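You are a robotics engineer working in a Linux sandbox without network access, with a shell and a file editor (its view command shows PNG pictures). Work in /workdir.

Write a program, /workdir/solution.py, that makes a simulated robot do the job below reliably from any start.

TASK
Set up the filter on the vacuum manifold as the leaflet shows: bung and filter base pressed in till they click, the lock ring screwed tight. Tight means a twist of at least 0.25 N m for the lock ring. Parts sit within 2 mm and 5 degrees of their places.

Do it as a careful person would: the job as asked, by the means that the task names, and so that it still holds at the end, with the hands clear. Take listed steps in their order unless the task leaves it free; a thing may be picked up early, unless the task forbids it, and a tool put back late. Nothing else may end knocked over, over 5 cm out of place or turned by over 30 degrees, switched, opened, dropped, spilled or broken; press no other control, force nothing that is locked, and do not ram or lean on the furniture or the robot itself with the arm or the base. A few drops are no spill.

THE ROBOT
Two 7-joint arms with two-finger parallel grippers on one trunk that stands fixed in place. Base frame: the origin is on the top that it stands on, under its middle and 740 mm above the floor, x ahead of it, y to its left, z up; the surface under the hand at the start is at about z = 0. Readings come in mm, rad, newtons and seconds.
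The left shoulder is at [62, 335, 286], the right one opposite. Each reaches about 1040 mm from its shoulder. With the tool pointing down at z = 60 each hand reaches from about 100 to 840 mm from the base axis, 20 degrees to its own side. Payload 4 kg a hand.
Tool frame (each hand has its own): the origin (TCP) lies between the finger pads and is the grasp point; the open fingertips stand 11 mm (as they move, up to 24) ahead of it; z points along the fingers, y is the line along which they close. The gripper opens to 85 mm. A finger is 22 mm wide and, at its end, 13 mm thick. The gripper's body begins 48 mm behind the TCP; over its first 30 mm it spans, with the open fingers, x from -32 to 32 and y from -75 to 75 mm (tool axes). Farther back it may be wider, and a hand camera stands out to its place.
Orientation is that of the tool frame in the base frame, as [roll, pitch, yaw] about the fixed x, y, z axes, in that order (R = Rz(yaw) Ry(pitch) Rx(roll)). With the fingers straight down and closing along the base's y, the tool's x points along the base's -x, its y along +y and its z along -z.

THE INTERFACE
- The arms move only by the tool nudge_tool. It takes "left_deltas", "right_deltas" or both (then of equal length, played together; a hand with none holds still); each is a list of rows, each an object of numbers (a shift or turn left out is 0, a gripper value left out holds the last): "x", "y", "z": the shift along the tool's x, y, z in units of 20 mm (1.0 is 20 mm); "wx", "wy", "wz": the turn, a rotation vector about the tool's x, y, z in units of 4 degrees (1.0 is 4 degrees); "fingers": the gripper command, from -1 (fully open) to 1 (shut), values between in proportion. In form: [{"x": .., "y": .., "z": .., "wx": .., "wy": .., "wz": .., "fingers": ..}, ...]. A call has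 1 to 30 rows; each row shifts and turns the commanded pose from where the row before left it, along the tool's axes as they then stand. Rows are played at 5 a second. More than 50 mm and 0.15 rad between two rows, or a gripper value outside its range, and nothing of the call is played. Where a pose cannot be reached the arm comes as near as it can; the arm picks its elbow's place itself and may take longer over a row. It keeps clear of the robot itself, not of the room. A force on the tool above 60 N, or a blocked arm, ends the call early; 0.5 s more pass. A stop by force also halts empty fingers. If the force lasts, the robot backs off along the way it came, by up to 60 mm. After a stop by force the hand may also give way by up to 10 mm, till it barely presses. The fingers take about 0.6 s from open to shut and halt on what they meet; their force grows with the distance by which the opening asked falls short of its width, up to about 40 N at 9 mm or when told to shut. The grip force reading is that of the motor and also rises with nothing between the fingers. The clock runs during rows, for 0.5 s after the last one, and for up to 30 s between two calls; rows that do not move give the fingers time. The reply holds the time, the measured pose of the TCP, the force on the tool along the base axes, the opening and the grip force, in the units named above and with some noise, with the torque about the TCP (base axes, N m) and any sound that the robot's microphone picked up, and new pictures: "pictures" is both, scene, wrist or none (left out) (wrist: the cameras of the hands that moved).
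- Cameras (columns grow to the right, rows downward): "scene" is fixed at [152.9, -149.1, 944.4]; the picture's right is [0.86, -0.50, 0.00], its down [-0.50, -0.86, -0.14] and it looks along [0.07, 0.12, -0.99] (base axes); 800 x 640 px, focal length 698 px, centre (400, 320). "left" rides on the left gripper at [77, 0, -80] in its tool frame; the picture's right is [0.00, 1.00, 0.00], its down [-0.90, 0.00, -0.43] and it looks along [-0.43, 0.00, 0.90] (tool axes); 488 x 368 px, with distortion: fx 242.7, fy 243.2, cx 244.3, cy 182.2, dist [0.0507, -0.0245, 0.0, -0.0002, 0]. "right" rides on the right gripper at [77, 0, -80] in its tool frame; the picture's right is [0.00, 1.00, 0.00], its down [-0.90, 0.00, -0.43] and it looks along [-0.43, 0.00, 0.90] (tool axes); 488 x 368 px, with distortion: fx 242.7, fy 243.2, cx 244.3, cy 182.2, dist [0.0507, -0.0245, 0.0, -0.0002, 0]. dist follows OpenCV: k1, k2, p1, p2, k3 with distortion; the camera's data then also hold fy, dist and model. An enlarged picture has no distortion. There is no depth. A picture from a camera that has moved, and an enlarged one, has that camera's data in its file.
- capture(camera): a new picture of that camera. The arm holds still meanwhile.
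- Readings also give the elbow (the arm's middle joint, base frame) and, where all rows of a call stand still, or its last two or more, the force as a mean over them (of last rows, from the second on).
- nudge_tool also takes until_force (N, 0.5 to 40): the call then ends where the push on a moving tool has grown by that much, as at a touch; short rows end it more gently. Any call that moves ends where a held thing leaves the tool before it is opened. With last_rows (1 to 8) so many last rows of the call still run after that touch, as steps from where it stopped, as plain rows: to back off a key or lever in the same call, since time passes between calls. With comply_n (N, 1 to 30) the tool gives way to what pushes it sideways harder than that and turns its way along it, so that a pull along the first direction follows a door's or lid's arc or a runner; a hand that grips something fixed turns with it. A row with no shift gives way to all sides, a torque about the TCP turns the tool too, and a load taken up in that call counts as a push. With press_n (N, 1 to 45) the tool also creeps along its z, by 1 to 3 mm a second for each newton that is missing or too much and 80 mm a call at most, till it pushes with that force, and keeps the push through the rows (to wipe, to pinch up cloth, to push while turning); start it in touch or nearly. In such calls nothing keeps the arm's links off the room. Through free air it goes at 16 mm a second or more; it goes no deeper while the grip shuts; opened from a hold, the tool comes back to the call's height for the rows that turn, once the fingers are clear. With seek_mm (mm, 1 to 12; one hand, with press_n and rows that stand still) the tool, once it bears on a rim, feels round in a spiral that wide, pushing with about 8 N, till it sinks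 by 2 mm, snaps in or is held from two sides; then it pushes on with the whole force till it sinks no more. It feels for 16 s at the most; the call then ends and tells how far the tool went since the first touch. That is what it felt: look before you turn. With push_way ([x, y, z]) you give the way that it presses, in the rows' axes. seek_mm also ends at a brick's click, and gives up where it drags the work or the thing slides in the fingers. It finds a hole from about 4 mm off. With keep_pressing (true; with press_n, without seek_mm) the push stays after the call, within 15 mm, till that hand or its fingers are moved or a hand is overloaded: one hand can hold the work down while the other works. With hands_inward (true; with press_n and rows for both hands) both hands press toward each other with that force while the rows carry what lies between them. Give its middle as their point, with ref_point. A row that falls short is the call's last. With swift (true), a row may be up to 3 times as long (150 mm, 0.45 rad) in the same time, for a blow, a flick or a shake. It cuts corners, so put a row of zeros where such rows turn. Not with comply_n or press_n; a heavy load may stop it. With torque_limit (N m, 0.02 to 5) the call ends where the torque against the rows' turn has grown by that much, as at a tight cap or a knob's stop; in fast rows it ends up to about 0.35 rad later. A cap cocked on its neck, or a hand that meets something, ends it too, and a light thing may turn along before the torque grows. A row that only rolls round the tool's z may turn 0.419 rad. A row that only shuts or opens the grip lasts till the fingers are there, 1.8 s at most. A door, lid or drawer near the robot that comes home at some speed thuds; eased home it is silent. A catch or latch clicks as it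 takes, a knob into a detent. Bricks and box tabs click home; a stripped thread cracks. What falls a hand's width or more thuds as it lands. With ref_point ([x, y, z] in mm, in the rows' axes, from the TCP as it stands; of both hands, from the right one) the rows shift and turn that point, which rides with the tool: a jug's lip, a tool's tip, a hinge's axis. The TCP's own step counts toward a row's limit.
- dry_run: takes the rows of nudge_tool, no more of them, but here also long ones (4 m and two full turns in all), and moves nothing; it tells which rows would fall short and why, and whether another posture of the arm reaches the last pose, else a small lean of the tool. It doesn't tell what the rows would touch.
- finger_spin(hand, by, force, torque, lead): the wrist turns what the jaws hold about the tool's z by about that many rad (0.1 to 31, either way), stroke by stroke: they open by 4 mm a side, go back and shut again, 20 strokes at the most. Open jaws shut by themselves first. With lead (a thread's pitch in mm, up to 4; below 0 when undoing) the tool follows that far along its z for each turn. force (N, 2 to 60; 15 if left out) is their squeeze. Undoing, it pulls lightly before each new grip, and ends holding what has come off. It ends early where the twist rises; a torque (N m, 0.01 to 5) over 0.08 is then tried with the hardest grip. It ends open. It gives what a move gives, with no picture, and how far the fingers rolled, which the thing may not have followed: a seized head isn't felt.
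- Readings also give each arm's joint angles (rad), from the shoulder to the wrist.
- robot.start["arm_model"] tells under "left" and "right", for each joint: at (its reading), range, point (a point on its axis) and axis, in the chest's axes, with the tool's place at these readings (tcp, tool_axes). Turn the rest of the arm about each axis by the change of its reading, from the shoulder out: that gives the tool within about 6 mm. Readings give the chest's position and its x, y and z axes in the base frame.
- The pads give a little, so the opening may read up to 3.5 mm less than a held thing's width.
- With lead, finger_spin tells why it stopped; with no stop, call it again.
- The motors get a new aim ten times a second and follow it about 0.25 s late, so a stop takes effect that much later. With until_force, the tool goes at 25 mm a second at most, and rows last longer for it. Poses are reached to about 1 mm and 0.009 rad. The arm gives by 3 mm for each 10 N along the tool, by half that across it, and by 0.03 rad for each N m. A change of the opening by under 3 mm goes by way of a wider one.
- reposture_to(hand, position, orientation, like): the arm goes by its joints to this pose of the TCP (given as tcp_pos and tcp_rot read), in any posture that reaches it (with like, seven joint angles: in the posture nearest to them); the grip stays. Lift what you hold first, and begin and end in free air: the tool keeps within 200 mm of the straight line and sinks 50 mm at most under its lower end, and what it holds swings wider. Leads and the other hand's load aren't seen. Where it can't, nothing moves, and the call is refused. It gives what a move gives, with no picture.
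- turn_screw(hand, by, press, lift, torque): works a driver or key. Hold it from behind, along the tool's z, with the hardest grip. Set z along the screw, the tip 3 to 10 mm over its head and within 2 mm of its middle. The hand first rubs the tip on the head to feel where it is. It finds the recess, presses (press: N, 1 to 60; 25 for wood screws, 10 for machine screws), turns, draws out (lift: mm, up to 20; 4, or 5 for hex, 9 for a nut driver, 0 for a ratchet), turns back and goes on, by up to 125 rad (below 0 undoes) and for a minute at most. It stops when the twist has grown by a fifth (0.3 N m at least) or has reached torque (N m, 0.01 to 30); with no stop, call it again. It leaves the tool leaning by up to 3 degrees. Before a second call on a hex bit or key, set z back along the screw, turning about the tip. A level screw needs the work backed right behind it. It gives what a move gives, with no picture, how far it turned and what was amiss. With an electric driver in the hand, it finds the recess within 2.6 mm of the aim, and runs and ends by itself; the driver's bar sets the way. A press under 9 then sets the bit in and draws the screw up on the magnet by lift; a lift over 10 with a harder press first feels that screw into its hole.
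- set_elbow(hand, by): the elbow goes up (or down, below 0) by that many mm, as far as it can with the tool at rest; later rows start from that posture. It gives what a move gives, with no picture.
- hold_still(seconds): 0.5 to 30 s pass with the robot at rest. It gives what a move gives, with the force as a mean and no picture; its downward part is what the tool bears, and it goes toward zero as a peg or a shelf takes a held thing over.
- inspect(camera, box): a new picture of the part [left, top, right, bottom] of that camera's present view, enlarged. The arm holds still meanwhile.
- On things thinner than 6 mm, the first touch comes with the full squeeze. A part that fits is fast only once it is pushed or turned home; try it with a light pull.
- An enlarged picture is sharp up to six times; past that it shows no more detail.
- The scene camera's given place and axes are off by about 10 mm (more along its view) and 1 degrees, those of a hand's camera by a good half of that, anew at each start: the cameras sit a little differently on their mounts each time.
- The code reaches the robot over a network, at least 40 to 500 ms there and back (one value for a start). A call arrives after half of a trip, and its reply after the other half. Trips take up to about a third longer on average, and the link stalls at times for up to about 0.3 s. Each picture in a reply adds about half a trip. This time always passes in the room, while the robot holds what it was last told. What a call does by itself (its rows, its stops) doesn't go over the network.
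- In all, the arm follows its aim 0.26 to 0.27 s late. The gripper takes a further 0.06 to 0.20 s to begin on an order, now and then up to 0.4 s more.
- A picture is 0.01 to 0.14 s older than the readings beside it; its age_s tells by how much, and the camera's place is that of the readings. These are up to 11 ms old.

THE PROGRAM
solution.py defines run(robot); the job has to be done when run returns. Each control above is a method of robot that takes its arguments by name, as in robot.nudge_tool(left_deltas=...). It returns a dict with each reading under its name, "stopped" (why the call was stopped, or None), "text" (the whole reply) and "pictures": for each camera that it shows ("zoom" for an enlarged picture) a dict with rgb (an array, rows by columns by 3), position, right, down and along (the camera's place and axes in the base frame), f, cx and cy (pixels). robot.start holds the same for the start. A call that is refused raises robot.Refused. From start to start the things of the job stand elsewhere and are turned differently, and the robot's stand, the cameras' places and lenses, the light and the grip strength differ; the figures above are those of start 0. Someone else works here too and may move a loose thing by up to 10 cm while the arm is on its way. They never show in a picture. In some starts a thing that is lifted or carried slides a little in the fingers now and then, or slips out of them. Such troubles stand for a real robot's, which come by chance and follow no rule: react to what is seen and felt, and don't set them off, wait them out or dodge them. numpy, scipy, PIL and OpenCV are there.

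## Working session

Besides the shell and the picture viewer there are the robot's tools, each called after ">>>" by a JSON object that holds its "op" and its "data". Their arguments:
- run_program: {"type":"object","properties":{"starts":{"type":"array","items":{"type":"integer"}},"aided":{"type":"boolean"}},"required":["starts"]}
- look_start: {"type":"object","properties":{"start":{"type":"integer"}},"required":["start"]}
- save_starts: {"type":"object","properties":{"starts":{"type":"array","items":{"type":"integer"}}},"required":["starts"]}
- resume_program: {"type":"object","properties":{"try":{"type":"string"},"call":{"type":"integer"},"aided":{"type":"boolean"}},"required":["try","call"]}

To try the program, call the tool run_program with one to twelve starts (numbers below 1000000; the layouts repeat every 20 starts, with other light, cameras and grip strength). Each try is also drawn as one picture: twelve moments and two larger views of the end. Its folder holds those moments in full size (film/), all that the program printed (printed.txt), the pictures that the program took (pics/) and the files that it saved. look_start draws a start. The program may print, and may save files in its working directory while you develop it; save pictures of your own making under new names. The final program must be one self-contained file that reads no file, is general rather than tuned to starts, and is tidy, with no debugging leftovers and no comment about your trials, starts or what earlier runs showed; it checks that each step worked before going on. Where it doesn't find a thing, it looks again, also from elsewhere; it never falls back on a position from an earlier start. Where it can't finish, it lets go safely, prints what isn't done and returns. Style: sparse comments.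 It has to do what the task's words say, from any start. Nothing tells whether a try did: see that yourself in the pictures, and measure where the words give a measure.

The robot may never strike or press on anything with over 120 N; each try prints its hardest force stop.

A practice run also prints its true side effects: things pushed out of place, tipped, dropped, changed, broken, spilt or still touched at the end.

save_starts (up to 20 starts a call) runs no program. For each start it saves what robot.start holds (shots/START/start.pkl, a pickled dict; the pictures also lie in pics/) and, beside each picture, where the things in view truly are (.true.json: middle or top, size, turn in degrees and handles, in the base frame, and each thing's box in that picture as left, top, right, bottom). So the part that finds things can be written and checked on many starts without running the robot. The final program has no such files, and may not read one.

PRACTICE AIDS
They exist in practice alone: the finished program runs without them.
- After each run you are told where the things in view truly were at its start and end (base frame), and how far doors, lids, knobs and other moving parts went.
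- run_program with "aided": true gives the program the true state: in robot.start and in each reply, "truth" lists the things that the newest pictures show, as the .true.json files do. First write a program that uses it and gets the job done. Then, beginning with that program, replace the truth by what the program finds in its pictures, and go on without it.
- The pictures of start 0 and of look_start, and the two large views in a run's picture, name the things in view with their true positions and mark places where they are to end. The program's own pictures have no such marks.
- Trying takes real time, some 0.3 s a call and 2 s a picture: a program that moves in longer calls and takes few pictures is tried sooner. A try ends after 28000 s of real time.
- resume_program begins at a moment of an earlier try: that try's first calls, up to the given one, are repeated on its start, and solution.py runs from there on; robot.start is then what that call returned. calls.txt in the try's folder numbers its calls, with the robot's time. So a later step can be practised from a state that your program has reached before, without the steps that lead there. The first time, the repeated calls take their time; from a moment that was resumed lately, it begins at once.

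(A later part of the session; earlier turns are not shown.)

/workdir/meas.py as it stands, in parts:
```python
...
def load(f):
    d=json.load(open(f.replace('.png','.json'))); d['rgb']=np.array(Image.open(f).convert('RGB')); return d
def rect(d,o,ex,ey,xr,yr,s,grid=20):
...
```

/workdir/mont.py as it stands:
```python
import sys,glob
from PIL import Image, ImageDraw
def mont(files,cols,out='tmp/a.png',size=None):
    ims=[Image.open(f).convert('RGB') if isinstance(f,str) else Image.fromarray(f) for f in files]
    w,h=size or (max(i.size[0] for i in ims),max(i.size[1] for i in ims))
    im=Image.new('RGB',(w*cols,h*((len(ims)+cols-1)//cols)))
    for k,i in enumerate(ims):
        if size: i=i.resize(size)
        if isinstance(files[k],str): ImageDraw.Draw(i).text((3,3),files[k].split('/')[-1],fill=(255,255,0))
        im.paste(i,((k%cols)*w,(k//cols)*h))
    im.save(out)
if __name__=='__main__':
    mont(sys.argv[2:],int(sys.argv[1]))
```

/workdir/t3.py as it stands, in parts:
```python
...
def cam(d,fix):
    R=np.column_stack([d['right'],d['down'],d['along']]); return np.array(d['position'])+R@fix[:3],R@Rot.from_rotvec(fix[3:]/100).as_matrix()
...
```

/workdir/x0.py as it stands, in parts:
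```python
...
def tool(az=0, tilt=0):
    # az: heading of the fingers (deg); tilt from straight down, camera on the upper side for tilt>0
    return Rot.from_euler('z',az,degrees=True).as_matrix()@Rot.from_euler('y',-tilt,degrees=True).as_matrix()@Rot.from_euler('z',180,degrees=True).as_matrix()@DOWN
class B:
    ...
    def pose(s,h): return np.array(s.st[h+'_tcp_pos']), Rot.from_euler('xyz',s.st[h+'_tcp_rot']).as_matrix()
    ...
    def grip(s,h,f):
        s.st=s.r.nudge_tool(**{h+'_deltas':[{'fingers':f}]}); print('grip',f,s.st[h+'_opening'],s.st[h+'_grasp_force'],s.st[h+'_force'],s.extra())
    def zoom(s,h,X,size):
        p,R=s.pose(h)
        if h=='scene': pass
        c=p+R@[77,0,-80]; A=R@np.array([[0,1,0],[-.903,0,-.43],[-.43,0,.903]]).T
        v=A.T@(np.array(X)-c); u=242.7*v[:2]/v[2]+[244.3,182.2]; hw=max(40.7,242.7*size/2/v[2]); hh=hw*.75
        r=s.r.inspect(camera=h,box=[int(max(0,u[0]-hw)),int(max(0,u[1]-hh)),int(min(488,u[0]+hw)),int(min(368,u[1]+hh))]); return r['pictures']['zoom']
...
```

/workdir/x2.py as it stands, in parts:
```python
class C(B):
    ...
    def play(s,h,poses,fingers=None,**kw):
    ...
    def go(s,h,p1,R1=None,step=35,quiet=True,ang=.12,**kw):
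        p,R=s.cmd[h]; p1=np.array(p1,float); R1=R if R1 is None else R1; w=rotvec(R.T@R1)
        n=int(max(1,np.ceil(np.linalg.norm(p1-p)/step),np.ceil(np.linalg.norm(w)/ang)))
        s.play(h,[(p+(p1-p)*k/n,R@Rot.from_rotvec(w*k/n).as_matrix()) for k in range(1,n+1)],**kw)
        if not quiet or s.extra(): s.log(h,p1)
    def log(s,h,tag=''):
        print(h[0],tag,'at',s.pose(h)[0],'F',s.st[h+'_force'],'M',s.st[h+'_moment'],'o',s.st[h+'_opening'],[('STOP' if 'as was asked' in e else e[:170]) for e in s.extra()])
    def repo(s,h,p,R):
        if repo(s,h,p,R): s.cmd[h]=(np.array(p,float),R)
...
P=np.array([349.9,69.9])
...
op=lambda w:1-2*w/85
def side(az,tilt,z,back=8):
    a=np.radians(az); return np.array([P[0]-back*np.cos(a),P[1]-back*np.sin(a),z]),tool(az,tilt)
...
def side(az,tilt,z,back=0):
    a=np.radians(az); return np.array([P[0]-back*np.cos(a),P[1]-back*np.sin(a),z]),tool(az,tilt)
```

View /workdir/tmp/a.png

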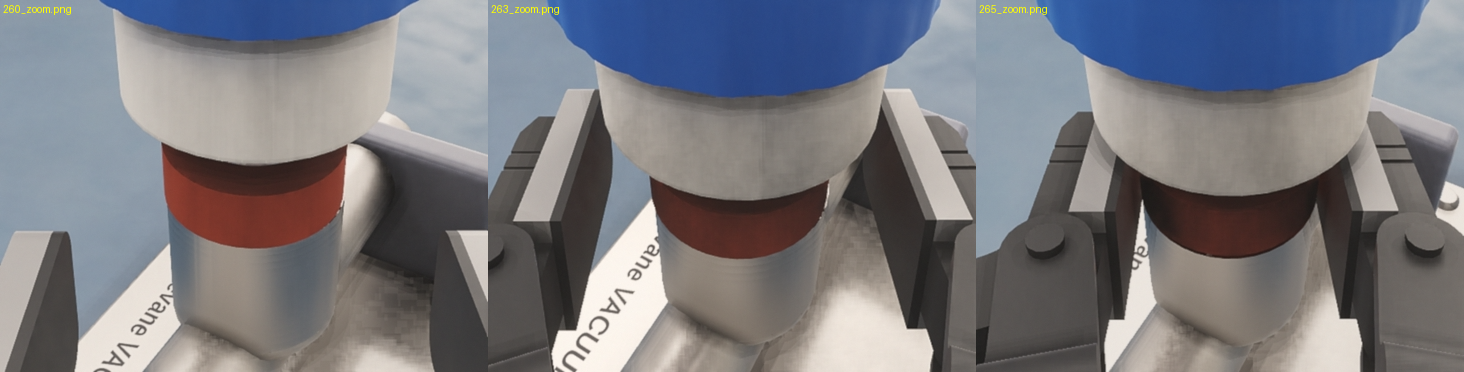

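```bash
cd /workdir; cat > e1.py <<'EOF'
def hear(b): return [l for l in b.st['text'].split('\n') if l.startswith('heard')]
def tosnap(b,h,step=.7,n=24,f=9):
    for k in range(n):
        p,R=b.cmd[h]; b.play(h,[(p+[0,0,-step],R)]*3)
        if hear(b) or b.st[h+'_mean force'][2]>.5: b.log(h,'   press')
        if hear(b) or b.st[h+'_mean force'][2]>f or b.st['stopped']: break
def zs(b,h):
    r=b.r.capture(camera=h); print('   ',[(t['name'][-6:],t['centre'],t['tilt']) for t in r['truth'] if t['name'] in('filter base','rubber bung')])
def run(robot):
    b=C(robot); h='right'; b.log(h,'start'); R=b.cmd[h][1]
    b.go(h,[*P,200]); b.repo(h,[*P,240],tool(90,0)); R=tool(90,0)
    for up in (8,20):
        b.go(h,[*P,127],R,step=15,fingers=op(62)); b.grip(h,1); b.go(h,[*P,127+up],R,step=2); b.log(h,'up'); zs(b,h)
        b.go(h,[*P,130],R,step=1); b.log(h,'down'); b.grip(h,op(62)); zs(b,h)
        b.go(h,[*P,160],R); b.grip(h,op(27)); b.go(h,[*P,152.5],R,step=3)
        tosnap(b,h,.5,12,6); tosnap(b,h,2,20,42); zs(b,h); b.go(h,[*P,170],R)
EOF
cat x0.py x1.py x2.py e1.py > solution.py
```

```text
(no output)
```

>>> {"op": "resume_program", "data": {"try": "019_start36", "call": 44, "aided": true}}

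```text
start 36: the program ran to its end; ended at 173 s after 71 calls; force stops 0; side effects: none; picture: runs/031_start36/film.png
truly, at the start (base frame, mm): sintered filter disc middle [312.0, -151.0, 42.0], turned -64.0 degrees; filter funnel middle [344.0, 217.0, 43.0], turned -66.0 degrees; rubber bung middle [208.0, 183.0, 15.0], turned -78.0 degrees; filter base middle [246.0, 10.0, 36.0], turned -27.0 degrees; lock ring middle [428.0, 13.0, 11.0], turned 68.0 degrees; filter parts stand middle [343.0, -136.0, 19.0], turned -64.0 degrees; clear case cover middle [422.0, 465.0, 52.0], turned -90.0 degrees; test vial middle [295.0, 420.0, 31.0], turned -90.0 degrees; filter leaflet middle [588.0, 73.0, 133.0], turned -91.0 degrees; black vial cap middle [235.0, 420.0, 7.0], turned -90.0 degrees; test vial middle [295.0, 490.0, 31.0], turned -90.0 degrees; black vial cap middle [235.0, 490.0, 7.0], turned -90.0 degrees; test vial middle [295.0, 560.0, 31.0], turned -90.0 degrees
truly, at the end (base frame, mm): sintered filter disc middle [312.0, -151.0, 42.0], turned -64.0 degrees; filter funnel middle [344.0, 217.0, 43.0], turned -66.0 degrees; rubber bung middle [350.0, 70.0, 63.0], turned -78.0 degrees; filter base middle [350.0, 70.0, 90.0], turned -27.0 degrees; lock ring middle [428.0, 13.0, 11.0], turned 68.0 degrees; filter leaflet middle [588.0, 73.0, 133.0], turned -91.0 degrees; filter parts stand middle [343.0, -136.0, 19.0], turned -64.0 degrees; clear case cover middle [422.0, 465.0, 52.0], turned -90.0 degrees; test vial middle [295.0, 420.0, 31.0], turned -90.0 degrees; test vial middle [295.0, 490.0, 31.0], turned -90.0 degrees; test vial middle [295.0, 560.0, 31.0], turned -90.0 degrees; black vial cap middle [235.0, 420.0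, 7.0], turned -90.0 degrees; black vial cap middle [235.0, 490.0, 7.0], turned -90.0 degrees; black vial cap middle [235.0, 560.0, 7.0], turned -90.0 degrees; test kit case middle [350.0, 740.0, 16.0], turned -90.0 degrees
 down at [349.8  68.4 129.4] F [-0.5, -0.5, -0.7] M [-0.02, -0.02, 0.01] o 46.5 28.6 []
grip -0.45882352941176463 62.0 0.0 [-0.4, 0.4, 0.5] []
    [('r bung', [350.0, 70.0, 64.0], 0), ('r base', [350.0, 70.0, 91.0], 0)]
grip 0.3647058823529412 26.8 0.1 [-0.7, 0.4, 0.0] []
r    press at [349.6  69.4 150.9] F [0.12, -0.01, 0.56] M [0.0, -0.01, 0.01] o 26.8 0.7 []
r    press at [349.7  69.5 150.6] F [-0.07, 0.12, 1.42] M [0.0, 0.01, 0.01] o 26.8 0.5 []
r    press at [349.6  69.7 150. ] F [0.04, 0.12, 1.51] M [0.0, -0.01, 0.03] o 26.8 0.0 []
r    press at [349.6  69.7 150. ] F [-0.44, -0.24, 1.23] M [0.01, -0.04, 0.01] o 26.8 0.3 []
r    press at [349.7  69.7 150. ] F [0.14, -0.13, 1.12] M [0.01, -0.03, 0.01] o 26.8 0.2 []
r    press at [349.7  69.8 150. ] F [-0.68, -0.3, 2.37] M [0.02, -0.04, 0.01] o 26.8 0.0 []
r    press at [349.7  69.8 150. ] F [-0.58, -0.86, 4.26] M [-0.03, 0.01, 0.02] o 26.8 0.5 []
r    press at [349.8  69.9 150. ] F [-0.59, -0.7, 4.05] M [0.01, -0.02, -0.01] o 26.8 0.3 []
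r    press at [349.8  69.9 150. ] F [-0.48, -1.03, 4.04] M [0.0, 0.01, -0.02] o 26.8 0.3 []
r    press at [349.8  70.  150. ] F [-0.92, -1.22, 6.4] M [0.0, 0.02, -0.02] o 26.8 0.2 []
r    press at [349.9  70.  150. ] F [-1.7, -2.22, 9.83] M [-0.05, 0.08, 0.03] o 26.8 0.5 []
r    press at [349.9  69.9 149.9] F [-2.0, -2.04, 12.67] M [-0.08, 0.07, 0.02] o 27.5 0.8 []
r    press at [349.8  69.9 149.9] F [-1.02, -2.34, 14.53] M [-0.08, 0.07, -0.01] o 26.7 0.1 []
r    press at [350.1  69.9 149.9] F [-2.27, -3.19, 18.06] M [-0.11, 0.16, 0.04] o 27.6 1.3 []
r    press at [350.1  70.  149.9] F [-2.63, -4.63, 23.55] M [-0.18, 0.22, 0.0] o 27.6 1.9 []
r    press at [350.2  69.9 149.9] F [-3.01, -5.5, 27.08] M [-0.23, 0.27, 0.0] o 27.9 2.9 []
r    press at [350.4  70.  149.9] F [-3.62, -6.49, 30.32] M [-0.24, 0.22, -0.04] o 28.1 3.7 []
r    press at [350.6  70.1 149.9] F [-3.75, -6.78, 32.21] M [-0.27, 0.29, 0.05] o 28.1 3.9 []
r    press at [350.7  70.2 149.8] F [-4.01, -7.56, 35.61] M [-0.29, 0.4, -0.02] o 29.0 5.0 []
r    press at [350.7  70.3 149.9] F [-5.4, -7.99, 40.82] M [-0.29, 0.37, 0.01] o 28.8 5.6 []
r    press at [350.9  70.1 149.8] F [-5.53, -8.54, 43.07] M [-0.46, 0.41, 0.03] o 28.8 6.1 []
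    [('r bung', [350.0, 71.0, 63.0], 0), ('r base', [350.0, 71.0, 90.0], 0)]
r [349.9  69.9 170. ] at [350.2  68.3 156.8] F [0.3, 0.1, 2.1] M [-0.05, 0.02, 0.02] o 26.1 0.0 ['stopped in row 2 (right hand): the held thing left the tool; the commanded pose is now the measured one']
```

```bash
cd /workdir; cut -c1-200 runs/031_start36/printed.txt | head -90
```

```text
r start at [350.1  69.9 164.4] F [0.11, 0.02, -0.15] M [0.0, 0.0, -0.01] o 0.3 23.7 []
repo right [349.9  69.9 240. ] dt 2.7 err [-0.2  0.4  0. ] q [ 0.94  0.49  0.    1.43 -0.    1.22  0.63] dq [-0.01  0.   -0.02 -0.    0.01 -0.   -0.01] []
grip 1 46.3 28.5 [0.8, 0.9, -0.5] ['heard: pop']
r up at [349.6  69.6 134.8] F [0.9, -0.7, -1.4] M [0.01, -0.03, -0.02] o 46.3 28.7 []
    [('r bung', [350.0, 70.0, 70.0], 0), ('r base', [350.0, 70.0, 97.0], 0)]
r down at [349.8  69.6 129.6] F [0.9, 0.2, -1.0] M [0.01, -0.03, 0.0] o 46.3 27.7 []
grip -0.45882352941176463 61.9 0.0 [-1.0, 0.2, 0.4] []
    [('r bung', [350.0, 70.0, 64.0], 0), ('r base', [350.0, 70.0, 91.0], 0)]
grip 0.3647058823529412 26.8 0.3 [-0.1, -0.3, 0.4] []
r    press at [349.5  69.4 150.5] F [-0.19, -0.15, 1.82] M [0.01, -0.02, 0.02] o 26.8 0.2 []
r    press at [349.3  69.  149.9] F [-0.19, -0.41, 1.53] M [-0.02, 0.01, 0.03] o 26.8 0.1 []
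r    press at [349.3  69.  149.9] F [-0.17, -0.51, 2.46] M [-0.01, -0.04, -0.01] o 26.8 0.1 []
r    press at [349.3  69.  149.9] F [-0.28, -0.28, 2.39] M [-0.01, -0.02, -0.01] o 26.8 0.4 []
r    press at [349.4  69.1 149.9] F [-0.61, -0.56, 4.25] M [-0.06, -0.05, 0.03] o 26.8 0.2 []
r    press at [349.5  69.4 149.9] F [-0.51, -1.61, 4.8] M [-0.08, -0.02, -0.02] o 26.8 0.4 []
r    press at [349.5  69.5 149.9] F [-1.07, -2.48, 6.8] M [-0.12, 0.02, -0.02] o 26.8 0.2 []
r    press at [349.6  70.1 149.9] F [-1.72, -3.42, 9.97] M [-0.16, 0.08, -0.02] o 26.8 0.9 []
r    press at [349.7  69.9 149.8] F [-2.48, -3.46, 13.33] M [-0.15, 0.06, -0.02] o 27.0 1.1 []
r    press at [349.8  70.  149.8] F [-2.6, -4.41, 16.94] M [-0.15, 0.13, -0.02] o 27.5 1.9 []
r    press at [350.   70.  149.8] F [-2.98, -5.18, 20.59] M [-0.2, 0.11, -0.01] o 27.5 2.1 []
r    press at [350.1  69.9 149.7] F [-3.54, -4.75, 23.77] M [-0.22, 0.15, 0.03] o 28.3 3.2 []
r    press at [350.3  69.8 149.6] F [-4.34, -6.82, 27.89] M [-0.28, 0.22, 0.02] o 28.6 3.8 []
r    press at [350.5  69.9 149.6] F [-4.72, -7.77, 31.45] M [-0.33, 0.28, 0.02] o 28.9 4.4 []
r    press at [350.5  69.8 149.5] F [-4.3, -7.5, 34.25] M [-0.36, 0.31, 0.04] o 28.9 4.8 []
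r    press at [350.4  69.9 149.6] F [-5.24, -9.86, 38.94] M [-0.43, 0.34, 0.04] o 28.0 5.8 []
r    press at [350.4  69.8 149.6] F [-5.51, -9.31, 41.37] M [-0.45, 0.39, 0.01] o 28.3 5.4 []
r    press at [350.6  70.  149.5] F [-6.51, -11.15, 45.56] M [-0.52, 0.43, 0.02] o 28.6 6.6 []
    [('r bung', [350.0, 71.0, 63.0], 0), ('r base', [350.0, 71.0, 90.0], 0)]
r [349.9  69.9 170. ] at [349.6  70.5 161.8] F [-0.1, -0.9, 0.4] M [-0.04, -0.01, -0.04] o 30.1 0.9 ['stopped in row 2 (right hand): the held thing left the tool; the commanded pose is now the measure
grip 1 46.5 28.8 [-0.1, 0.5, 0.4] []
r up at [349.6  69.5 147.6] F [0.1, 1.1, -0.7] M [-0.04, 0.0, 0.05] o 46.5 28.6 []
    [('r bung', [350.0, 72.0, 83.0], 0), ('r base', [350.0, 72.0, 110.0], 0)]
r down at [349.8  68.4 129.4] F [-0.5, -0.5, -0.7] M [-0.02, -0.02, 0.01] o 46.5 28.6 []
grip -0.45882352941176463 62.0 0.0 [-0.4, 0.4, 0.5] []
    [('r bung', [350.0, 70.0, 64.0], 0), ('r base', [350.0, 70.0, 91.0], 0)]
grip 0.3647058823529412 26.8 0.1 [-0.7, 0.4, 0.0] []
r    press at [349.6  69.4 150.9] F [0.12, -0.01, 0.56] M [0.0, -0.01, 0.01] o 26.8 0.7 []
r    press at [349.7  69.5 150.6] F [-0.07, 0.12, 1.42] M [0.0, 0.01, 0.01] o 26.8 0.5 []
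r    press at [349.6  69.7 150. ] F [0.04, 0.12, 1.51] M [0.0, -0.01, 0.03] o 26.8 0.0 []
r    press at [349.6  69.7 150. ] F [-0.44, -0.24, 1.23] M [0.01, -0.04, 0.01] o 26.8 0.3 []
r    press at [349.7  69.7 150. ] F [0.14, -0.13, 1.12] M [0.01, -0.03, 0.01] o 26.8 0.2 []
r    press at [349.7  69.8 150. ] F [-0.68, -0.3, 2.37] M [0.02, -0.04, 0.01] o 26.8 0.0 []
r    press at [349.7  69.8 150. ] F [-0.58, -0.86, 4.26] M [-0.03, 0.01, 0.02] o 26.8 0.5 []
r    press at [349.8  69.9 150. ] F [-0.59, -0.7, 4.05] M [0.01, -0.02, -0.01] o 26.8 0.3 []
r    press at [349.8  69.9 150. ] F [-0.48, -1.03, 4.04] M [0.0, 0.01, -0.02] o 26.8 0.3 []
r    press at [349.8  70.  150. ] F [-0.92, -1.22, 6.4] M [0.0, 0.02, -0.02] o 26.8 0.2 []
r    press at [349.9  70.  150. ] F [-1.7, -2.22, 9.83] M [-0.05, 0.08, 0.03] o 26.8 0.5 []
r    press at [349.9  69.9 149.9] F [-2.0, -2.04, 12.67] M [-0.08, 0.07, 0.02] o 27.5 0.8 []
r    press at [349.8  69.9 149.9] F [-1.02, -2.34, 14.53] M [-0.08, 0.07, -0.01] o 26.7 0.1 []
r    press at [350.1  69.9 149.9] F [-2.27, -3.19, 18.06] M [-0.11, 0.16, 0.04] o 27.6 1.3 []
r    press at [350.1  70.  149.9] F [-2.63, -4.63, 23.55] M [-0.18, 0.22, 0.0] o 27.6 1.9 []
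r    press at [350.2  69.9 149.9] F [-3.01, -5.5, 27.08] M [-0.23, 0.27, 0.0] o 27.9 2.9 []
r    press at [350.4  70.  149.9] F [-3.62, -6.49, 30.32] M [-0.24, 0.22, -0.04] o 28.1 3.7 []
r    press at [350.6  70.1 149.9] F [-3.75, -6.78, 32.21] M [-0.27, 0.29, 0.05] o 28.1 3.9 []
r    press at [350.7  70.2 149.8] F [-4.01, -7.56, 35.61] M [-0.29, 0.4, -0.02] o 29.0 5.0 []
r    press at [350.7  70.3 149.9] F [-5.4, -7.99, 40.82] M [-0.29, 0.37, 0.01] o 28.8 5.6 []
r    press at [350.9  70.1 149.8] F [-5.53, -8.54, 43.07] M [-0.46, 0.41, 0.03] o 28.8 6.1 []
    [('r bung', [350.0, 71.0, 63.0], 0), ('r base', [350.0, 71.0, 90.0], 0)]
r [349.9  69.9 170. ] at [350.2  68.3 156.8] F [0.3, 0.1, 2.1] M [-0.05, 0.02, 0.02] o 26.1 0.0 ['stopped in row 2 (right hand): the held thing left the tool; the commanded pose is now the measured on
```

```bash
cd /workdir; cat > e1.py <<'EOF'
def hear(b): return [l for l in b.st['text'].split('\n') if l.startswith('heard')]
def tosnap(b,h,step=.7,n=24,f=9):
    for k in range(n):
        p,R=b.cmd[h]; b.play(h,[(p+[0,0,-step],R)]*3)
        if hear(b) or b.st[h+'_mean force'][2]>1: b.log(h,'   press')
        if hear(b) or b.st[h+'_mean force'][2]>f or b.st['stopped']: break
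def zs(b,h):
    r=b.r.capture(camera=h); print('   ',[(t['name'][-6:],t['centre'],t['tilt']) for t in r['truth'] if t['name'] in('filter base','rubber bung')])
def run(robot):
    b=C(robot); h='right'; g='left'; b.cmd[g]=side(-95,78,93); b.log(h,'start')
    b.grip(g,op(66)); b.go(g,*side(-95,78,115,70),step=10); b.go(g,*side(-95,40,260,150))
    b.go(h,*side(120,60,200,80),fingers=op(46)); b.go(h,*side(120,60,90,65)); b.log(h,'out')
    b.go(h,*side(120,60,78,45),step=4,until_force=4); b.log(h,'in')
    b.go(h,*side(120,60,77.5,22.5),step=4,until_force=4); b.log(h,'in'); b.zoom(h,[P[0],P[1],70],90)
    b.grip(h,1); b.log(h,'grip'); b.zoom(h,[P[0],P[1],70],90)
    for up in (0,4):
        p,R=b.cmd[h]; b.go(h,[p[0],p[1],b.pose(h)[0][2]+up],step=1); b.log(h,'up'); zs(b,h)
        tosnap(b,h,.8,20,10); zs(b,h)
    p,R=b.cmd[h]; b.go(h,[p[0],p[1],b.pose(h)[0][2]+.5]); b.log(h,'relax')
    for k in range(8):
        p,R=b.cmd[h]; b.play(h,[(p+[0,0,.8],R)]*3); b.log(h,'pull')
    zs(b,h)
EOF
cat x0.py x1.py x2.py e1.py > solution.py
```

```text
(no output)
```

>>> {"op": "resume_program", "data": {"try": "026_start36", "call": 205, "aided": true}}

```text
start 36: the program ran to its end; ended at 408 s after 35 calls; force stops 0; side effects: mf bung is still touched; picture: runs/032_start36/film.png
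truly, at the start (base frame, mm): sintered filter disc middle [312.0, -151.0, 42.0], turned -64.0 degrees; filter funnel middle [344.0, 217.0, 43.0], turned -66.0 degrees; rubber bung middle [208.0, 183.0, 15.0], turned -78.0 degrees; filter base middle [246.0, 10.0, 36.0], turned -27.0 degrees; lock ring middle [428.0, 13.0, 11.0], turned 68.0 degrees; filter parts stand middle [343.0, -136.0, 19.0], turned -64.0 degrees; clear case cover middle [422.0, 465.0, 52.0], turned -90.0 degrees; test vial middle [295.0, 420.0, 31.0], turned -90.0 degrees; filter leaflet middle [588.0, 73.0, 133.0], turned -91.0 degrees; black vial cap middle [235.0, 420.0, 7.0], turned -90.0 degrees; test vial middle [295.0, 490.0, 31.0], turned -90.0 degrees; black vial cap middle [235.0, 490.0, 7.0], turned -90.0 degrees; test vial middle [295.0, 560.0, 31.0], turned -90.0 degrees
truly, at the end (base frame, mm): sintered filter disc middle [349.0, 70.0, 135.0], turned -67.0 degrees; filter funnel middle [349.0, 70.0, 177.0], turned -70.0 degrees; rubber bung middle [350.0, 70.0, 72.0], turned -81.0 degrees; filter base middle [349.0, 71.0, 99.0], turned -30.0 degrees; lock ring middle [349.0, 71.0, 134.0], turned 57.0 degrees; filter parts stand middle [343.0, -136.0, 19.0], turned -64.0 degrees; filter leaflet middle [588.0, 73.0, 133.0], turned -91.0 degrees; test vial middle [295.0, 420.0, 31.0], turned -90.0 degrees; clear case cover middle [422.0, 465.0, 52.0], turned -90.0 degrees; black vial cap middle [235.0, 420.0, 7.0], turned -90.0 degrees; test vial middle [295.0, 490.0, 31.0], turned -90.0 degrees; black vial cap middle [235.0, 490.0, 7.0], turned -90.0 degrees; test vial middle [295.0, 560.0, 31.0], turned -90.0 degrees; black vial cap middle [235.0, 560.0, 7.0], turned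 -90.0 degrees
r start at [400.6 -38.3 297.2] F [0.3, 0.0, 0.7] M [-0.01, 0.0, 0.01] o 75.6 0.1 ['taken']
grip -0.5529411764705883 66.2 0.1 [1.1, 0.3, -0.1] []
r out at [380.9  13.6  92.3] F [0.7, -0.9, 0.9] M [-0.03, 0.0, 0.02] o 46.8 0.1 []
r in at [373.   30.7  79.7] F [0.3, 0.5, 0.3] M [0.01, 0.0, 0.03] o 46.4 0.0 []
r in at [361.9  49.5  80.6] F [-0.1, -0.7, 0.3] M [-0.01, -0.04, 0.01] o 46.4 0.1 []
grip 1 33.1 28.4 [-0.2, 0.1, 0.3] []
r grip at [361.9  49.   80.4] F [0.17, -0.16, 0.13] M [-0.03, 0.0, -0.03] o 33.1 28.4 []
r up at [361.3  49.1  81.9] F [0.8, 0.2, -2.7] M [-0.03, -0.04, -0.03] o 33.1 28.2 []
    [('r bung', [349.0, 70.0, 65.0], 0), ('r base', [349.0, 70.0, 92.0], 0)]
r    press at [361.7  49.3  80.4] F [1.03, 0.61, 0.31] M [0.0, 0.04, -0.05] o 33.1 28.8 ['heard: snap']
    [('r bung', [350.0, 70.0, 63.0], 0), ('r base', [350.0, 70.0, 90.0], 0)]
r [361.15  50.41  84.4 ] at [361.8  49.5  86.4] F [-0.7, -0.4, -2.6] M [-0.07, -0.05, -0.03] o 33.1 28.5 ['heard: pop']
r up at [361.8  49.5  86.4] F [-0.7, -0.4, -2.6] M [-0.07, -0.05, -0.03] o 33.1 28.5 ['heard: pop']
    [('r bung', [350.0, 70.0, 69.0], 0), ('r base', [350.0, 70.0, 97.0], 0)]
r    press at [361.8  49.3  80.5] F [0.22, -0.11, 0.51] M [0.0, 0.05, -0.02] o 33.1 28.5 ['heard: snap']
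    [('r bung', [350.0, 70.0, 63.0], 0), ('r base', [350.0, 70.0, 90.0], 0)]
r relax at [361.8  49.3  80.6] F [0.6, 2.1, -7.8] M [-0.06, -0.07, 0.0] o 33.1 27.6 []
r pull at [361.8  49.3  83.1] F [-0.09, 0.01, -2.13] M [-0.04, -0.04, -0.02] o 33.1 29.0 ['heard: pop']
r pull at [361.7  49.2  84.5] F [-0.24, 0.11, -2.0] M [-0.03, -0.05, 0.0] o 33.1 28.6 []
r pull at [361.5  49.6  85.2] F [-0.34, 0.17, -2.27] M [-0.08, -0.02, 0.04] o 33.1 28.3 []
r pull at [361.5  49.7  85.7] F [-0.1, 0.06, -2.02] M [-0.08, -0.02, 0.01] o 33.1 27.9 []
r pull at [361.4  49.6  86.4] F [-0.03, 0.15, -2.32] M [-0.06, -0.02, 0.01] o 33.1 28.2 []
r pull at [361.3  49.8  87.9] F [0.23, -0.12, -2.18] M [-0.03, -0.04, 0.01] o 33.1 28.5 []
r pull at [361.3  49.8  88.3] F [0.17, -0.48, -2.4] M [-0.04, -0.07, 0.03] o 33.1 28.7 []
r pull at [361.5  49.9  89.2] F [0.08, -0.3, -2.69] M [-0.08, -0.05, 0.01] o 33.1 28.1 []
    [('r bung', [350.0, 70.0, 72.0], 0), ('r base', [349.0, 71.0, 99.0], 0)]
```

```bash
cd /workdir; cut -c1-220 runs/032_start36/printed.txt | head -60; python3 mont.py 2 $(ls runs/032_start36/pics/*zoom.png | tail -2)
```

```text
r start at [400.6 -38.3 297.2] F [0.3, 0.0, 0.7] M [-0.01, 0.0, 0.01] o 75.6 0.1 ['taken']
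grip -0.5529411764705883 66.2 0.1 [1.1, 0.3, -0.1] []
r out at [380.9  13.6  92.3] F [0.7, -0.9, 0.9] M [-0.03, 0.0, 0.02] o 46.8 0.1 []
r in at [373.   30.7  79.7] F [0.3, 0.5, 0.3] M [0.01, 0.0, 0.03] o 46.4 0.0 []
r in at [361.9  49.5  80.6] F [-0.1, -0.7, 0.3] M [-0.01, -0.04, 0.01] o 46.4 0.1 []
grip 1 33.1 28.4 [-0.2, 0.1, 0.3] []
r grip at [361.9  49.   80.4] F [0.17, -0.16, 0.13] M [-0.03, 0.0, -0.03] o 33.1 28.4 []
r up at [361.3  49.1  81.9] F [0.8, 0.2, -2.7] M [-0.03, -0.04, -0.03] o 33.1 28.2 []
    [('r bung', [349.0, 70.0, 65.0], 0), ('r base', [349.0, 70.0, 92.0], 0)]
r    press at [361.7  49.3  80.4] F [1.03, 0.61, 0.31] M [0.0, 0.04, -0.05] o 33.1 28.8 ['heard: snap']
    [('r bung', [350.0, 70.0, 63.0], 0), ('r base', [350.0, 70.0, 90.0], 0)]
r [361.15  50.41  84.4 ] at [361.8  49.5  86.4] F [-0.7, -0.4, -2.6] M [-0.07, -0.05, -0.03] o 33.1 28.5 ['heard: pop']
r up at [361.8  49.5  86.4] F [-0.7, -0.4, -2.6] M [-0.07, -0.05, -0.03] o 33.1 28.5 ['heard: pop']
    [('r bung', [350.0, 70.0, 69.0], 0), ('r base', [350.0, 70.0, 97.0], 0)]
r    press at [361.8  49.3  80.5] F [0.22, -0.11, 0.51] M [0.0, 0.05, -0.02] o 33.1 28.5 ['heard: snap']
    [('r bung', [350.0, 70.0, 63.0], 0), ('r base', [350.0, 70.0, 90.0], 0)]
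r relax at [361.8  49.3  80.6] F [0.6, 2.1, -7.8] M [-0.06, -0.07, 0.0] o 33.1 27.6 []
r pull at [361.8  49.3  83.1] F [-0.09, 0.01, -2.13] M [-0.04, -0.04, -0.02] o 33.1 29.0 ['heard: pop']
r pull at [361.7  49.2  84.5] F [-0.24, 0.11, -2.0] M [-0.03, -0.05, 0.0] o 33.1 28.6 []
r pull at [361.5  49.6  85.2] F [-0.34, 0.17, -2.27] M [-0.08, -0.02, 0.04] o 33.1 28.3 []
r pull at [361.5  49.7  85.7] F [-0.1, 0.06, -2.02] M [-0.08, -0.02, 0.01] o 33.1 27.9 []
r pull at [361.4  49.6  86.4] F [-0.03, 0.15, -2.32] M [-0.06, -0.02, 0.01] o 33.1 28.2 []
r pull at [361.3  49.8  87.9] F [0.23, -0.12, -2.18] M [-0.03, -0.04, 0.01] o 33.1 28.5 []
r pull at [361.3  49.8  88.3] F [0.17, -0.48, -2.4] M [-0.04, -0.07, 0.03] o 33.1 28.7 []
r pull at [361.5  49.9  89.2] F [0.08, -0.3, -2.69] M [-0.08, -0.05, 0.01] o 33.1 28.1 []
    [('r bung', [350.0, 70.0, 72.0], 0), ('r base', [349.0, 71.0, 99.0], 0)]
```

View /workdir/tmp/a.png

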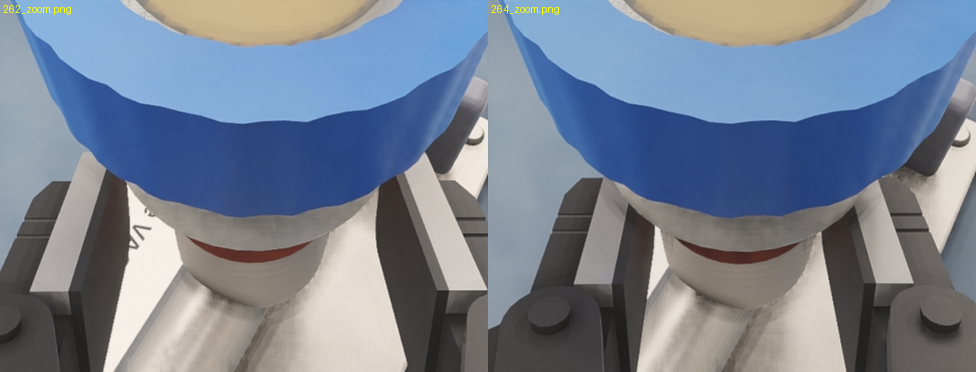

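```bash
cd /workdir; cat meas.py t3.py mont.py; python3 - <<'EOF'
import pickle,json,glob,numpy as np
s=pickle.load(open('shots/0/start.pkl','rb'))
print(s.keys()); print({k:(v if k!='rgb' else v.shape) for k,v in s['pictures']['left'].items()}); print({k:(v if k!='rgb' else v.shape) for k,v in s['pictures']['scene'].items()})
print(s['arm_model']['left']['range'])
for i in range(20):
    f=glob.glob(f'shots/{i}/pics/*scene.true.json')[0]; t=json.load(open(f))
    if i==0: print(t if isinstance(t,dict) and len(str(t))<300 else str(t)[:700])
    st=pickle.load(open(f'shots/{i}/start.pkl','rb'))
    print(i,np.round(st['pictures']['scene']['position']),np.round(st['pictures']['scene']['along'],2),round(st['pictures']['scene']['f']),np.round(st['chest position']),np.round(st['left_tcp_pos']),np.round(st['right_tcp_pos']))
EOF
```

```text
import json,numpy as np,cv2
from PIL import Image
def load(f):
    d=json.load(open(f.replace('.png','.json'))); d['rgb']=np.array(Image.open(f).convert('RGB')); return d
def rect(d,o,ex,ey,xr,yr,s,grid=20):
    # picture mapped on the plane o + a ex + b ey (b up)
    a,b=np.meshgrid(np.arange(xr[0],xr[1],1/s),np.arange(yr[1],yr[0],-1/s))
    X=np.array(o)+a[...,None]*np.array(ex)+b[...,None]*np.array(ey)-np.array(d['position'])
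    z=X@np.array(d['along']);x=X@np.array(d['right'])/z;y=X@np.array(d['down'])/z
    if 'dist' in d: r=x*x+y*y;k=1+d['dist'][0]*r+d['dist'][1]*r*r;x=x*k;y=y*k
    im=cv2.remap(d['rgb'],(d['f']*x+d['cx']-.5).astype('f4'),(d.get('fy',d['f'])*y+d['cy']-.5).astype('f4'),cv2.INTER_CUBIC)
    ov=im.copy()
    for g in range(int(np.ceil(xr[0]/grid))*grid,xr[1],grid):
        u=int((g-xr[0])*s);cv2.line(ov,(u,0),(u,9999),(255,0,0),1);cv2.putText(im,str(g),(u+1,10),0,.33,(200,0,0))
    for g in range(int(np.ceil(yr[0]/grid))*grid,yr[1],grid):
        v=int((yr[1]-g)*s);cv2.line(ov,(0,v),(9999,v),(255,0,0),1);cv2.putText(im,str(g),(1,v-1),0,.33,(200,0,0))
    return cv2.addWeighted(im,.75,ov,.25,0)
from meas import *; import glob; from mont import mont
from scipy.optimize import least_squares
from scipy.spatial.transform import Rotation as Rot
from scipy.ndimage import map_coordinates
np.set_printoptions(precision=2,suppress=True,linewidth=150)
f=sorted(glob.glob('runs/009_start16/pics/*zoom.png')); D=[load(a) for a in f]
names=['port']*5+['bung']*5+['funnel']*5+['base']*5+['ring']*4+['disc']*5
def cam(d,fix):
    R=np.column_stack([d['right'],d['down'],d['along']]); return np.array(d['position'])+R@fix[:3],R@Rot.from_rotvec(fix[3:]/100).as_matrix()
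def proj(d,fix,X):
    p,R=cam(d,fix); v=(X-p)@R; return v[...,:2]/v[...,2:]*d['f']+[d['cx']-.5,d['cy']-.5]
t=np.linspace(0,2*np.pi,90,endpoint=False)
def circ(c,r,z): return np.column_stack([c[0]+r*np.cos(t),c[1]+r*np.sin(t),np.full_like(t,z)])
def edges(d,fix,X,w):
    uv=proj(d,fix,X); tg=np.roll(uv,-1,0)-np.roll(uv,1,0); n=tg[:,::-1]*[1,-1]/np.linalg.norm(tg,axis=1)[:,None]
    s=np.arange(-w-1,w+1.01,.5); P=uv[:,None]+s[None,:,None]*n[:,None]
    im=cv2.GaussianBlur(d['rgb'].astype('f4'),(0,0),.8)
    pr=cv2.remap(im,P[...,0].astype('f4'),P[...,1].astype('f4'),cv2.INTER_CUBIC)
    g=np.linalg.norm(pr[:,2:]-pr[:,:-2],axis=2); k=g[:,1:-1].argmax(1)+1; i=np.arange(len(g))
    a,b,c=g[i,k-1],g[i,k],g[i,k+1]; ok=(b>=a)&(b>=c)&(b>4); off=s[1:-1][k]+.25*(a-c)/np.minimum(a-2*b+c,-1e-6)
    return uv+off[:,None]*n,n,ok
if __name__=='__main__':
    C={'bung':[208,183],'ring':[428,13],'base':[246,10],'funnel':[344,217],'disc':[312,-151]}
    M=[('bung',17,30),('base',23.2,72),('ring',20.3,21),('funnel',19.8,85)]
    x=np.r_[np.zeros(6),np.ravel([[*C[n],r,z] for n,r,z in M])]
    for w in (30,20,12,8,4,3,2,2):
        E=[(d,j,*edges(d,x[:6],circ(x[6+4*j:],*x[8+4*j:10+4*j]),w)) for j,(n,_,_) in enumerate(M) for d,m in zip(D,names) if m==n]
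        def res(x):
            r=[(((proj(d,x[:6],circ(x[6+4*j:],*x[8+4*j:10+4*j]))-e)*n).sum(1))[ok] for d,j,e,n,ok in E]
            return np.concatenate(r+[(x[8::4]-[m[1] for m in M])*(w>5)*30,(x[9::4]-[m[2] for m in M])*(w>5)*30])
        s=least_squares(res,x,loss='cauchy',f_scale=w/5); x=s.x; print(w,np.median(np.abs(s.fun)).round(3),x)
    np.save('tmp/fix16r.npy',x[:6])
    for d,j,e,n,ok in E: r=(((proj(d,x[:6],circ(x[6+4*j:],*x[8+4*j:10+4*j]))-e)*n).sum(1))[ok]; print(M[j][0],ok.sum(),np.median(np.abs(r)).round(2),end='; ')
import sys,glob
from PIL import Image, ImageDraw
def mont(files,cols,out='tmp/a.png',size=None):
    ims=[Image.open(f).convert('RGB') if isinstance(f,str) else Image.fromarray(f) for f in files]
    w,h=size or (max(i.size[0] for i in ims),max(i.size[1] for i in ims))
    im=Image.new('RGB',(w*cols,h*((len(ims)+cols-1)//cols)))
    for k,i in enumerate(ims):
        if size: i=i.resize(size)
        if isinstance(files[k],str): ImageDraw.Draw(i).text((3,3),files[k].split('/')[-1],fill=(255,255,0))
        im.paste(i,((k%cols)*w,(k//cols)*h))
    im.save(out)
if __name__=='__main__':
    mont(sys.argv[2:],int(sys.argv[1]))
dict_keys(['stopped', 'text', 'time', 'left_tcp_pos', 'left_tcp_rot', 'left_force', 'left_moment', 'left_opening', 'left_grasp_force', 'left_joint angles', 'left_elbow', 'right_tcp_pos', 'right_tcp_rot', 'right_force', 'right_moment', 'right_opening', 'right_grasp_force', 'right_joint angles', 'right_elbow', 'chest position', 'chest axes', 'pictures', 'arm_model'])
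{'position': array([293.7,  72.6, 416.3]), 'right': array([ 1.6e-03,  1.0e+00, -8.0e-04]), 'down': array([ 0.9031, -0.0011,  0.4294]), 'along': array([ 0.4294, -0.0015, -0.9031]), 'f': 242.7, 'cx': 244.3, 'cy': 182.2, 'fy': 243.2, 'dist': array([ 0.0507, -0.0245,  0.    , -0.0002,  0.    ]), 'model': 'radial', 'age_s': 0.02, 'rgb': (368, 488, 3)}
{'position': array([ 152.9, -149.1,  944.4]), 'right': array([ 0.864 , -0.5035,  0.    ]), 'down': array([-0.4984, -0.8553, -0.1419]), 'along': array([ 0.0714,  0.1226, -0.9899]), 'f': 698.3, 'cx': 400.0, 'cy': 320.0, 'age_s': 0.045, 'rgb': (640, 800, 3)}
[[-3.05433, 3.05433], [-2.19911, 2.19911], [-3.05433, 3.05433], [0.03491, 2.53073], [-3.05433, 3.05433], [-2.04204, 2.04204], [-3.05433, 3.05433]]
{'time_s': 0.0, 'things': [{'name': 'sintered filter disc', 'centre': [395.0, -166.0, 42.0], 'size': [32.0, 32.0, 8.0], 'yaw': -74.0, 'tilt': 0, 'foot_top_z': [38.0, 46.0], 'box': [553, 342, 579, 367]}, {'name': 'filter funnel', 'centre': [373.0, 174.0, 43.0], 'size': [46.0, 46.0, 85.0], 'yaw': -150.0, 'tilt': 0, 'foot_top_z': [0.0, 85.0], 'box': [405, 128, 437, 181]}, {'name': 'rubber bung', 'centre': [423.0, -4.0, 15.0], 'size': [34.0, 34.0, 30.0], 'yaw': -34.0, 'tilt': 0, 'foot_top_z': [0.0, 30.0], 'box': [505, 233, 530, 259]}, {'name': 'filter base', 'centre': [297.0, -256.0, 36.0], 'size': [47.0, 47.0, 72.0], 'yaw': -77.0, 'tilt': 0, 'foot_top_z': [0.0, 72.0], 'box': [522, 433, 563, 472
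0 [ 153. -149.  944.] [ 0.07  0.12 -0.99] 698 [  0.   0. 286.] [369.  72. 336.] [ 380. -259.  349.]
1 [-152.  301. 1327.] [ 0.33 -0.24 -0.91] 879 [  0.   0. 286.] [492. 312. 270.] [ 504. -203.  289.]
2 [ 95. 244. 909.] [ 0.17 -0.34 -0.93] 731 [  0.  -0. 286.] [436. 146. 300.] [ 422. -183.  321.]
3 [ 94. -37. 980.] [ 0.19  0.05 -0.98] 730 [ -0.  -0. 286.] [414. 200. 363.] [ 437. -144.  292.]
4 [-137.  288. 1330.] [ 0.26 -0.11 -0.96] 879 [ -0.  -0. 286.] [448. 308. 353.] [374. -45. 296.]
5 [-12. 285. 992.] [ 0.26 -0.15 -0.95] 721 [ -0.   0. 286.] [487. 595. 272.] [374.  41. 292.]
6 [-51. 177. 973.] [ 0.24 -0.24 -0.94] 593 [ -0.  -0. 286.] [424. 178. 308.] [ 426. -174.  351.]
7 [  3.  20. 944.] [ 0.28  0.03 -0.96] 717 [  0.  -0. 286.] [412. 204. 294.] [365. -92. 365.]
8 [112. -17. 961.] [ 0.2   0.06 -0.98] 879 [  0.   0. 286.] [421. 185. 337.] [ 438. -139.  332.]
9 [-110.  449.  753.] [ 0.44 -0.62 -0.65] 879 [ -0.  -0. 286.] [439. 137. 328.] [ 422. -183.  371.]
10 [-223. -355.  704.] [ 0.59  0.53 -0.61] 879 [  0.   0. 286.] [515. 321. 265.] [364. -94. 337.]
11 [ 55. 156. 971.] [ 0.22 -0.11 -0.97] 632 [  0.   0. 286.] [488. 238. 295.] [ 430. -163.  311.]
12 [  69. -112. 1005.] [ 0.19  0.09 -0.98] 698 [ -0.   0. 286.] [368.  79. 355.] [ 414. -200.  367.]
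13 [   6.  108. 1001.] [ 0.23 -0.08 -0.97] 702 [  0.  -0. 286.] [391. 242. 366.] [365. -89. 336.]
14 [-30. 127. 968.] [ 0.31 -0.1  -0.94] 686 [  0.  -0. 286.] [414. 199. 301.] [ 443. -124.  339.]
15 [140. -32. 965.] [ 0.17  0.05 -0.98] 648 [ -0.  -0. 286.] [496. 222. 308.] [ 433. -155.  285.]
16 [-72.  60. 937.] [ 0.37 -0.02 -0.93] 714 [  0.   0. 286.] [481. 252. 338.] [363. -98. 372.]
17 [ 43. -93. 942.] [ 0.27  0.22 -0.94] 592 [ -0.  -0. 286.] [498. 329. 298.] [451. -88. 279.]
18 [ 56. 157. 989.] [ 0.24 -0.06 -0.97] 616 [  0.   0. 286.] [455. 297. 358.] [ 440. -132.  345.]
19 [ 43.  45. 974.] [ 0.23  0.   -0.97] 717 [  0.   0. 286.] [474. 265. 320.] [ 443. -123.  281.]
```

```bash
cd /workdir; f=($(ls runs/009_start16/pics/*zoom.png)); python3 mont.py 3 ${f[0]} ${f[5]} ${f[10]} ${f[15]} ${f[20]} ${f[24]}
```

```text
(no output)
```

View /workdir/tmp/a.png

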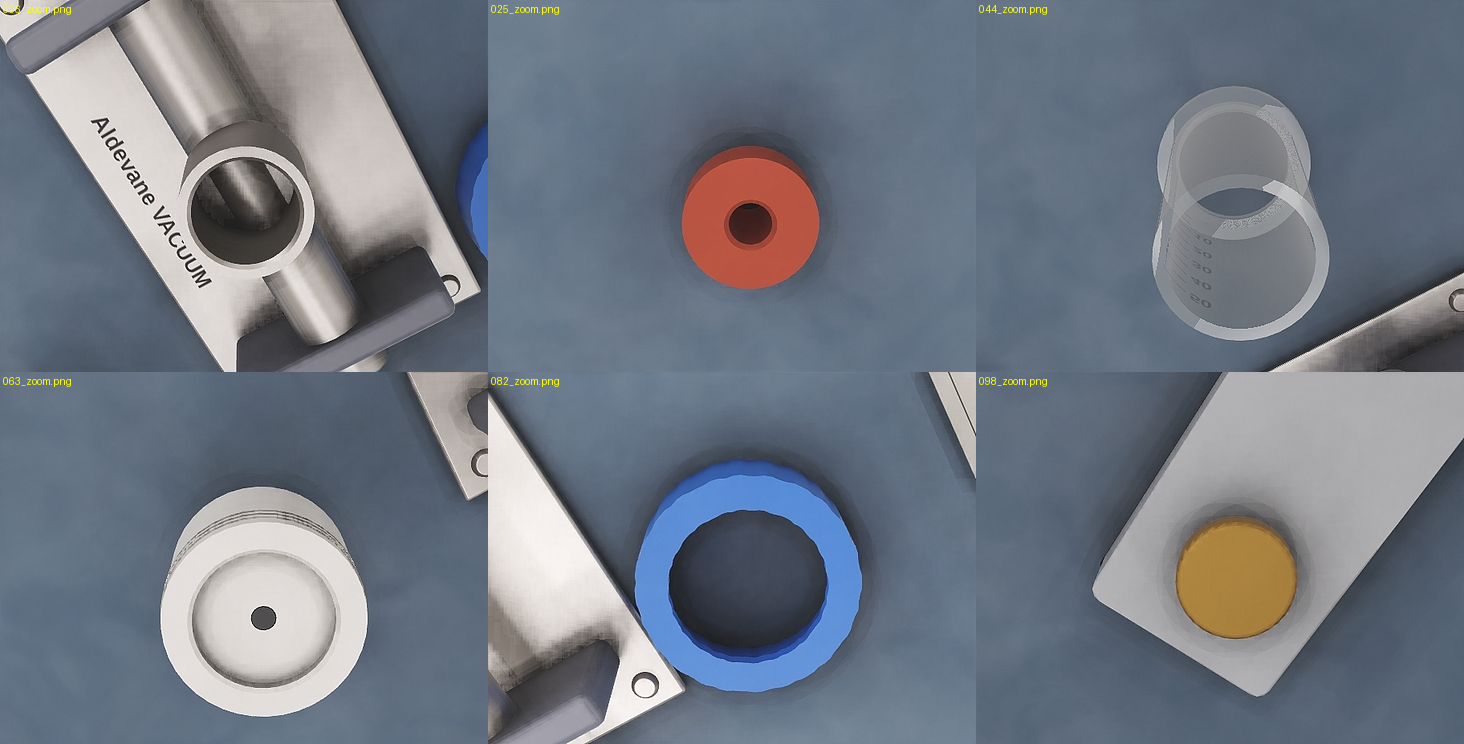

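```bash
cd /workdir; cat > t5.py <<'EOF'
from t3 import *
fix=np.load('tmp/fix16r.npy')
def fixed(d):
    p,R=cam(d,fix); return dict(d,position=p,right=R[:,0],down=R[:,1],along=R[:,2])
import glob
F=sorted(glob.glob('runs/009_start16/pics/*right.png')); print(len(F),F[:8])
a=np.radians(-85); ex=[np.cos(a),np.sin(a),0]; ey=[-np.sin(a),np.cos(a),0]
ims=[]
for z in (6,55):
    for k in (0,2,3):
        ims.append(rect(fixed(D[k]),[349.9,69.9,z],ex,ey,(-100,100),(-60,60),2.6))
mont(ims,3)
EOF
python3 t5.py
```

```text
1 ['runs/009_start16/pics/000_right.png']
```

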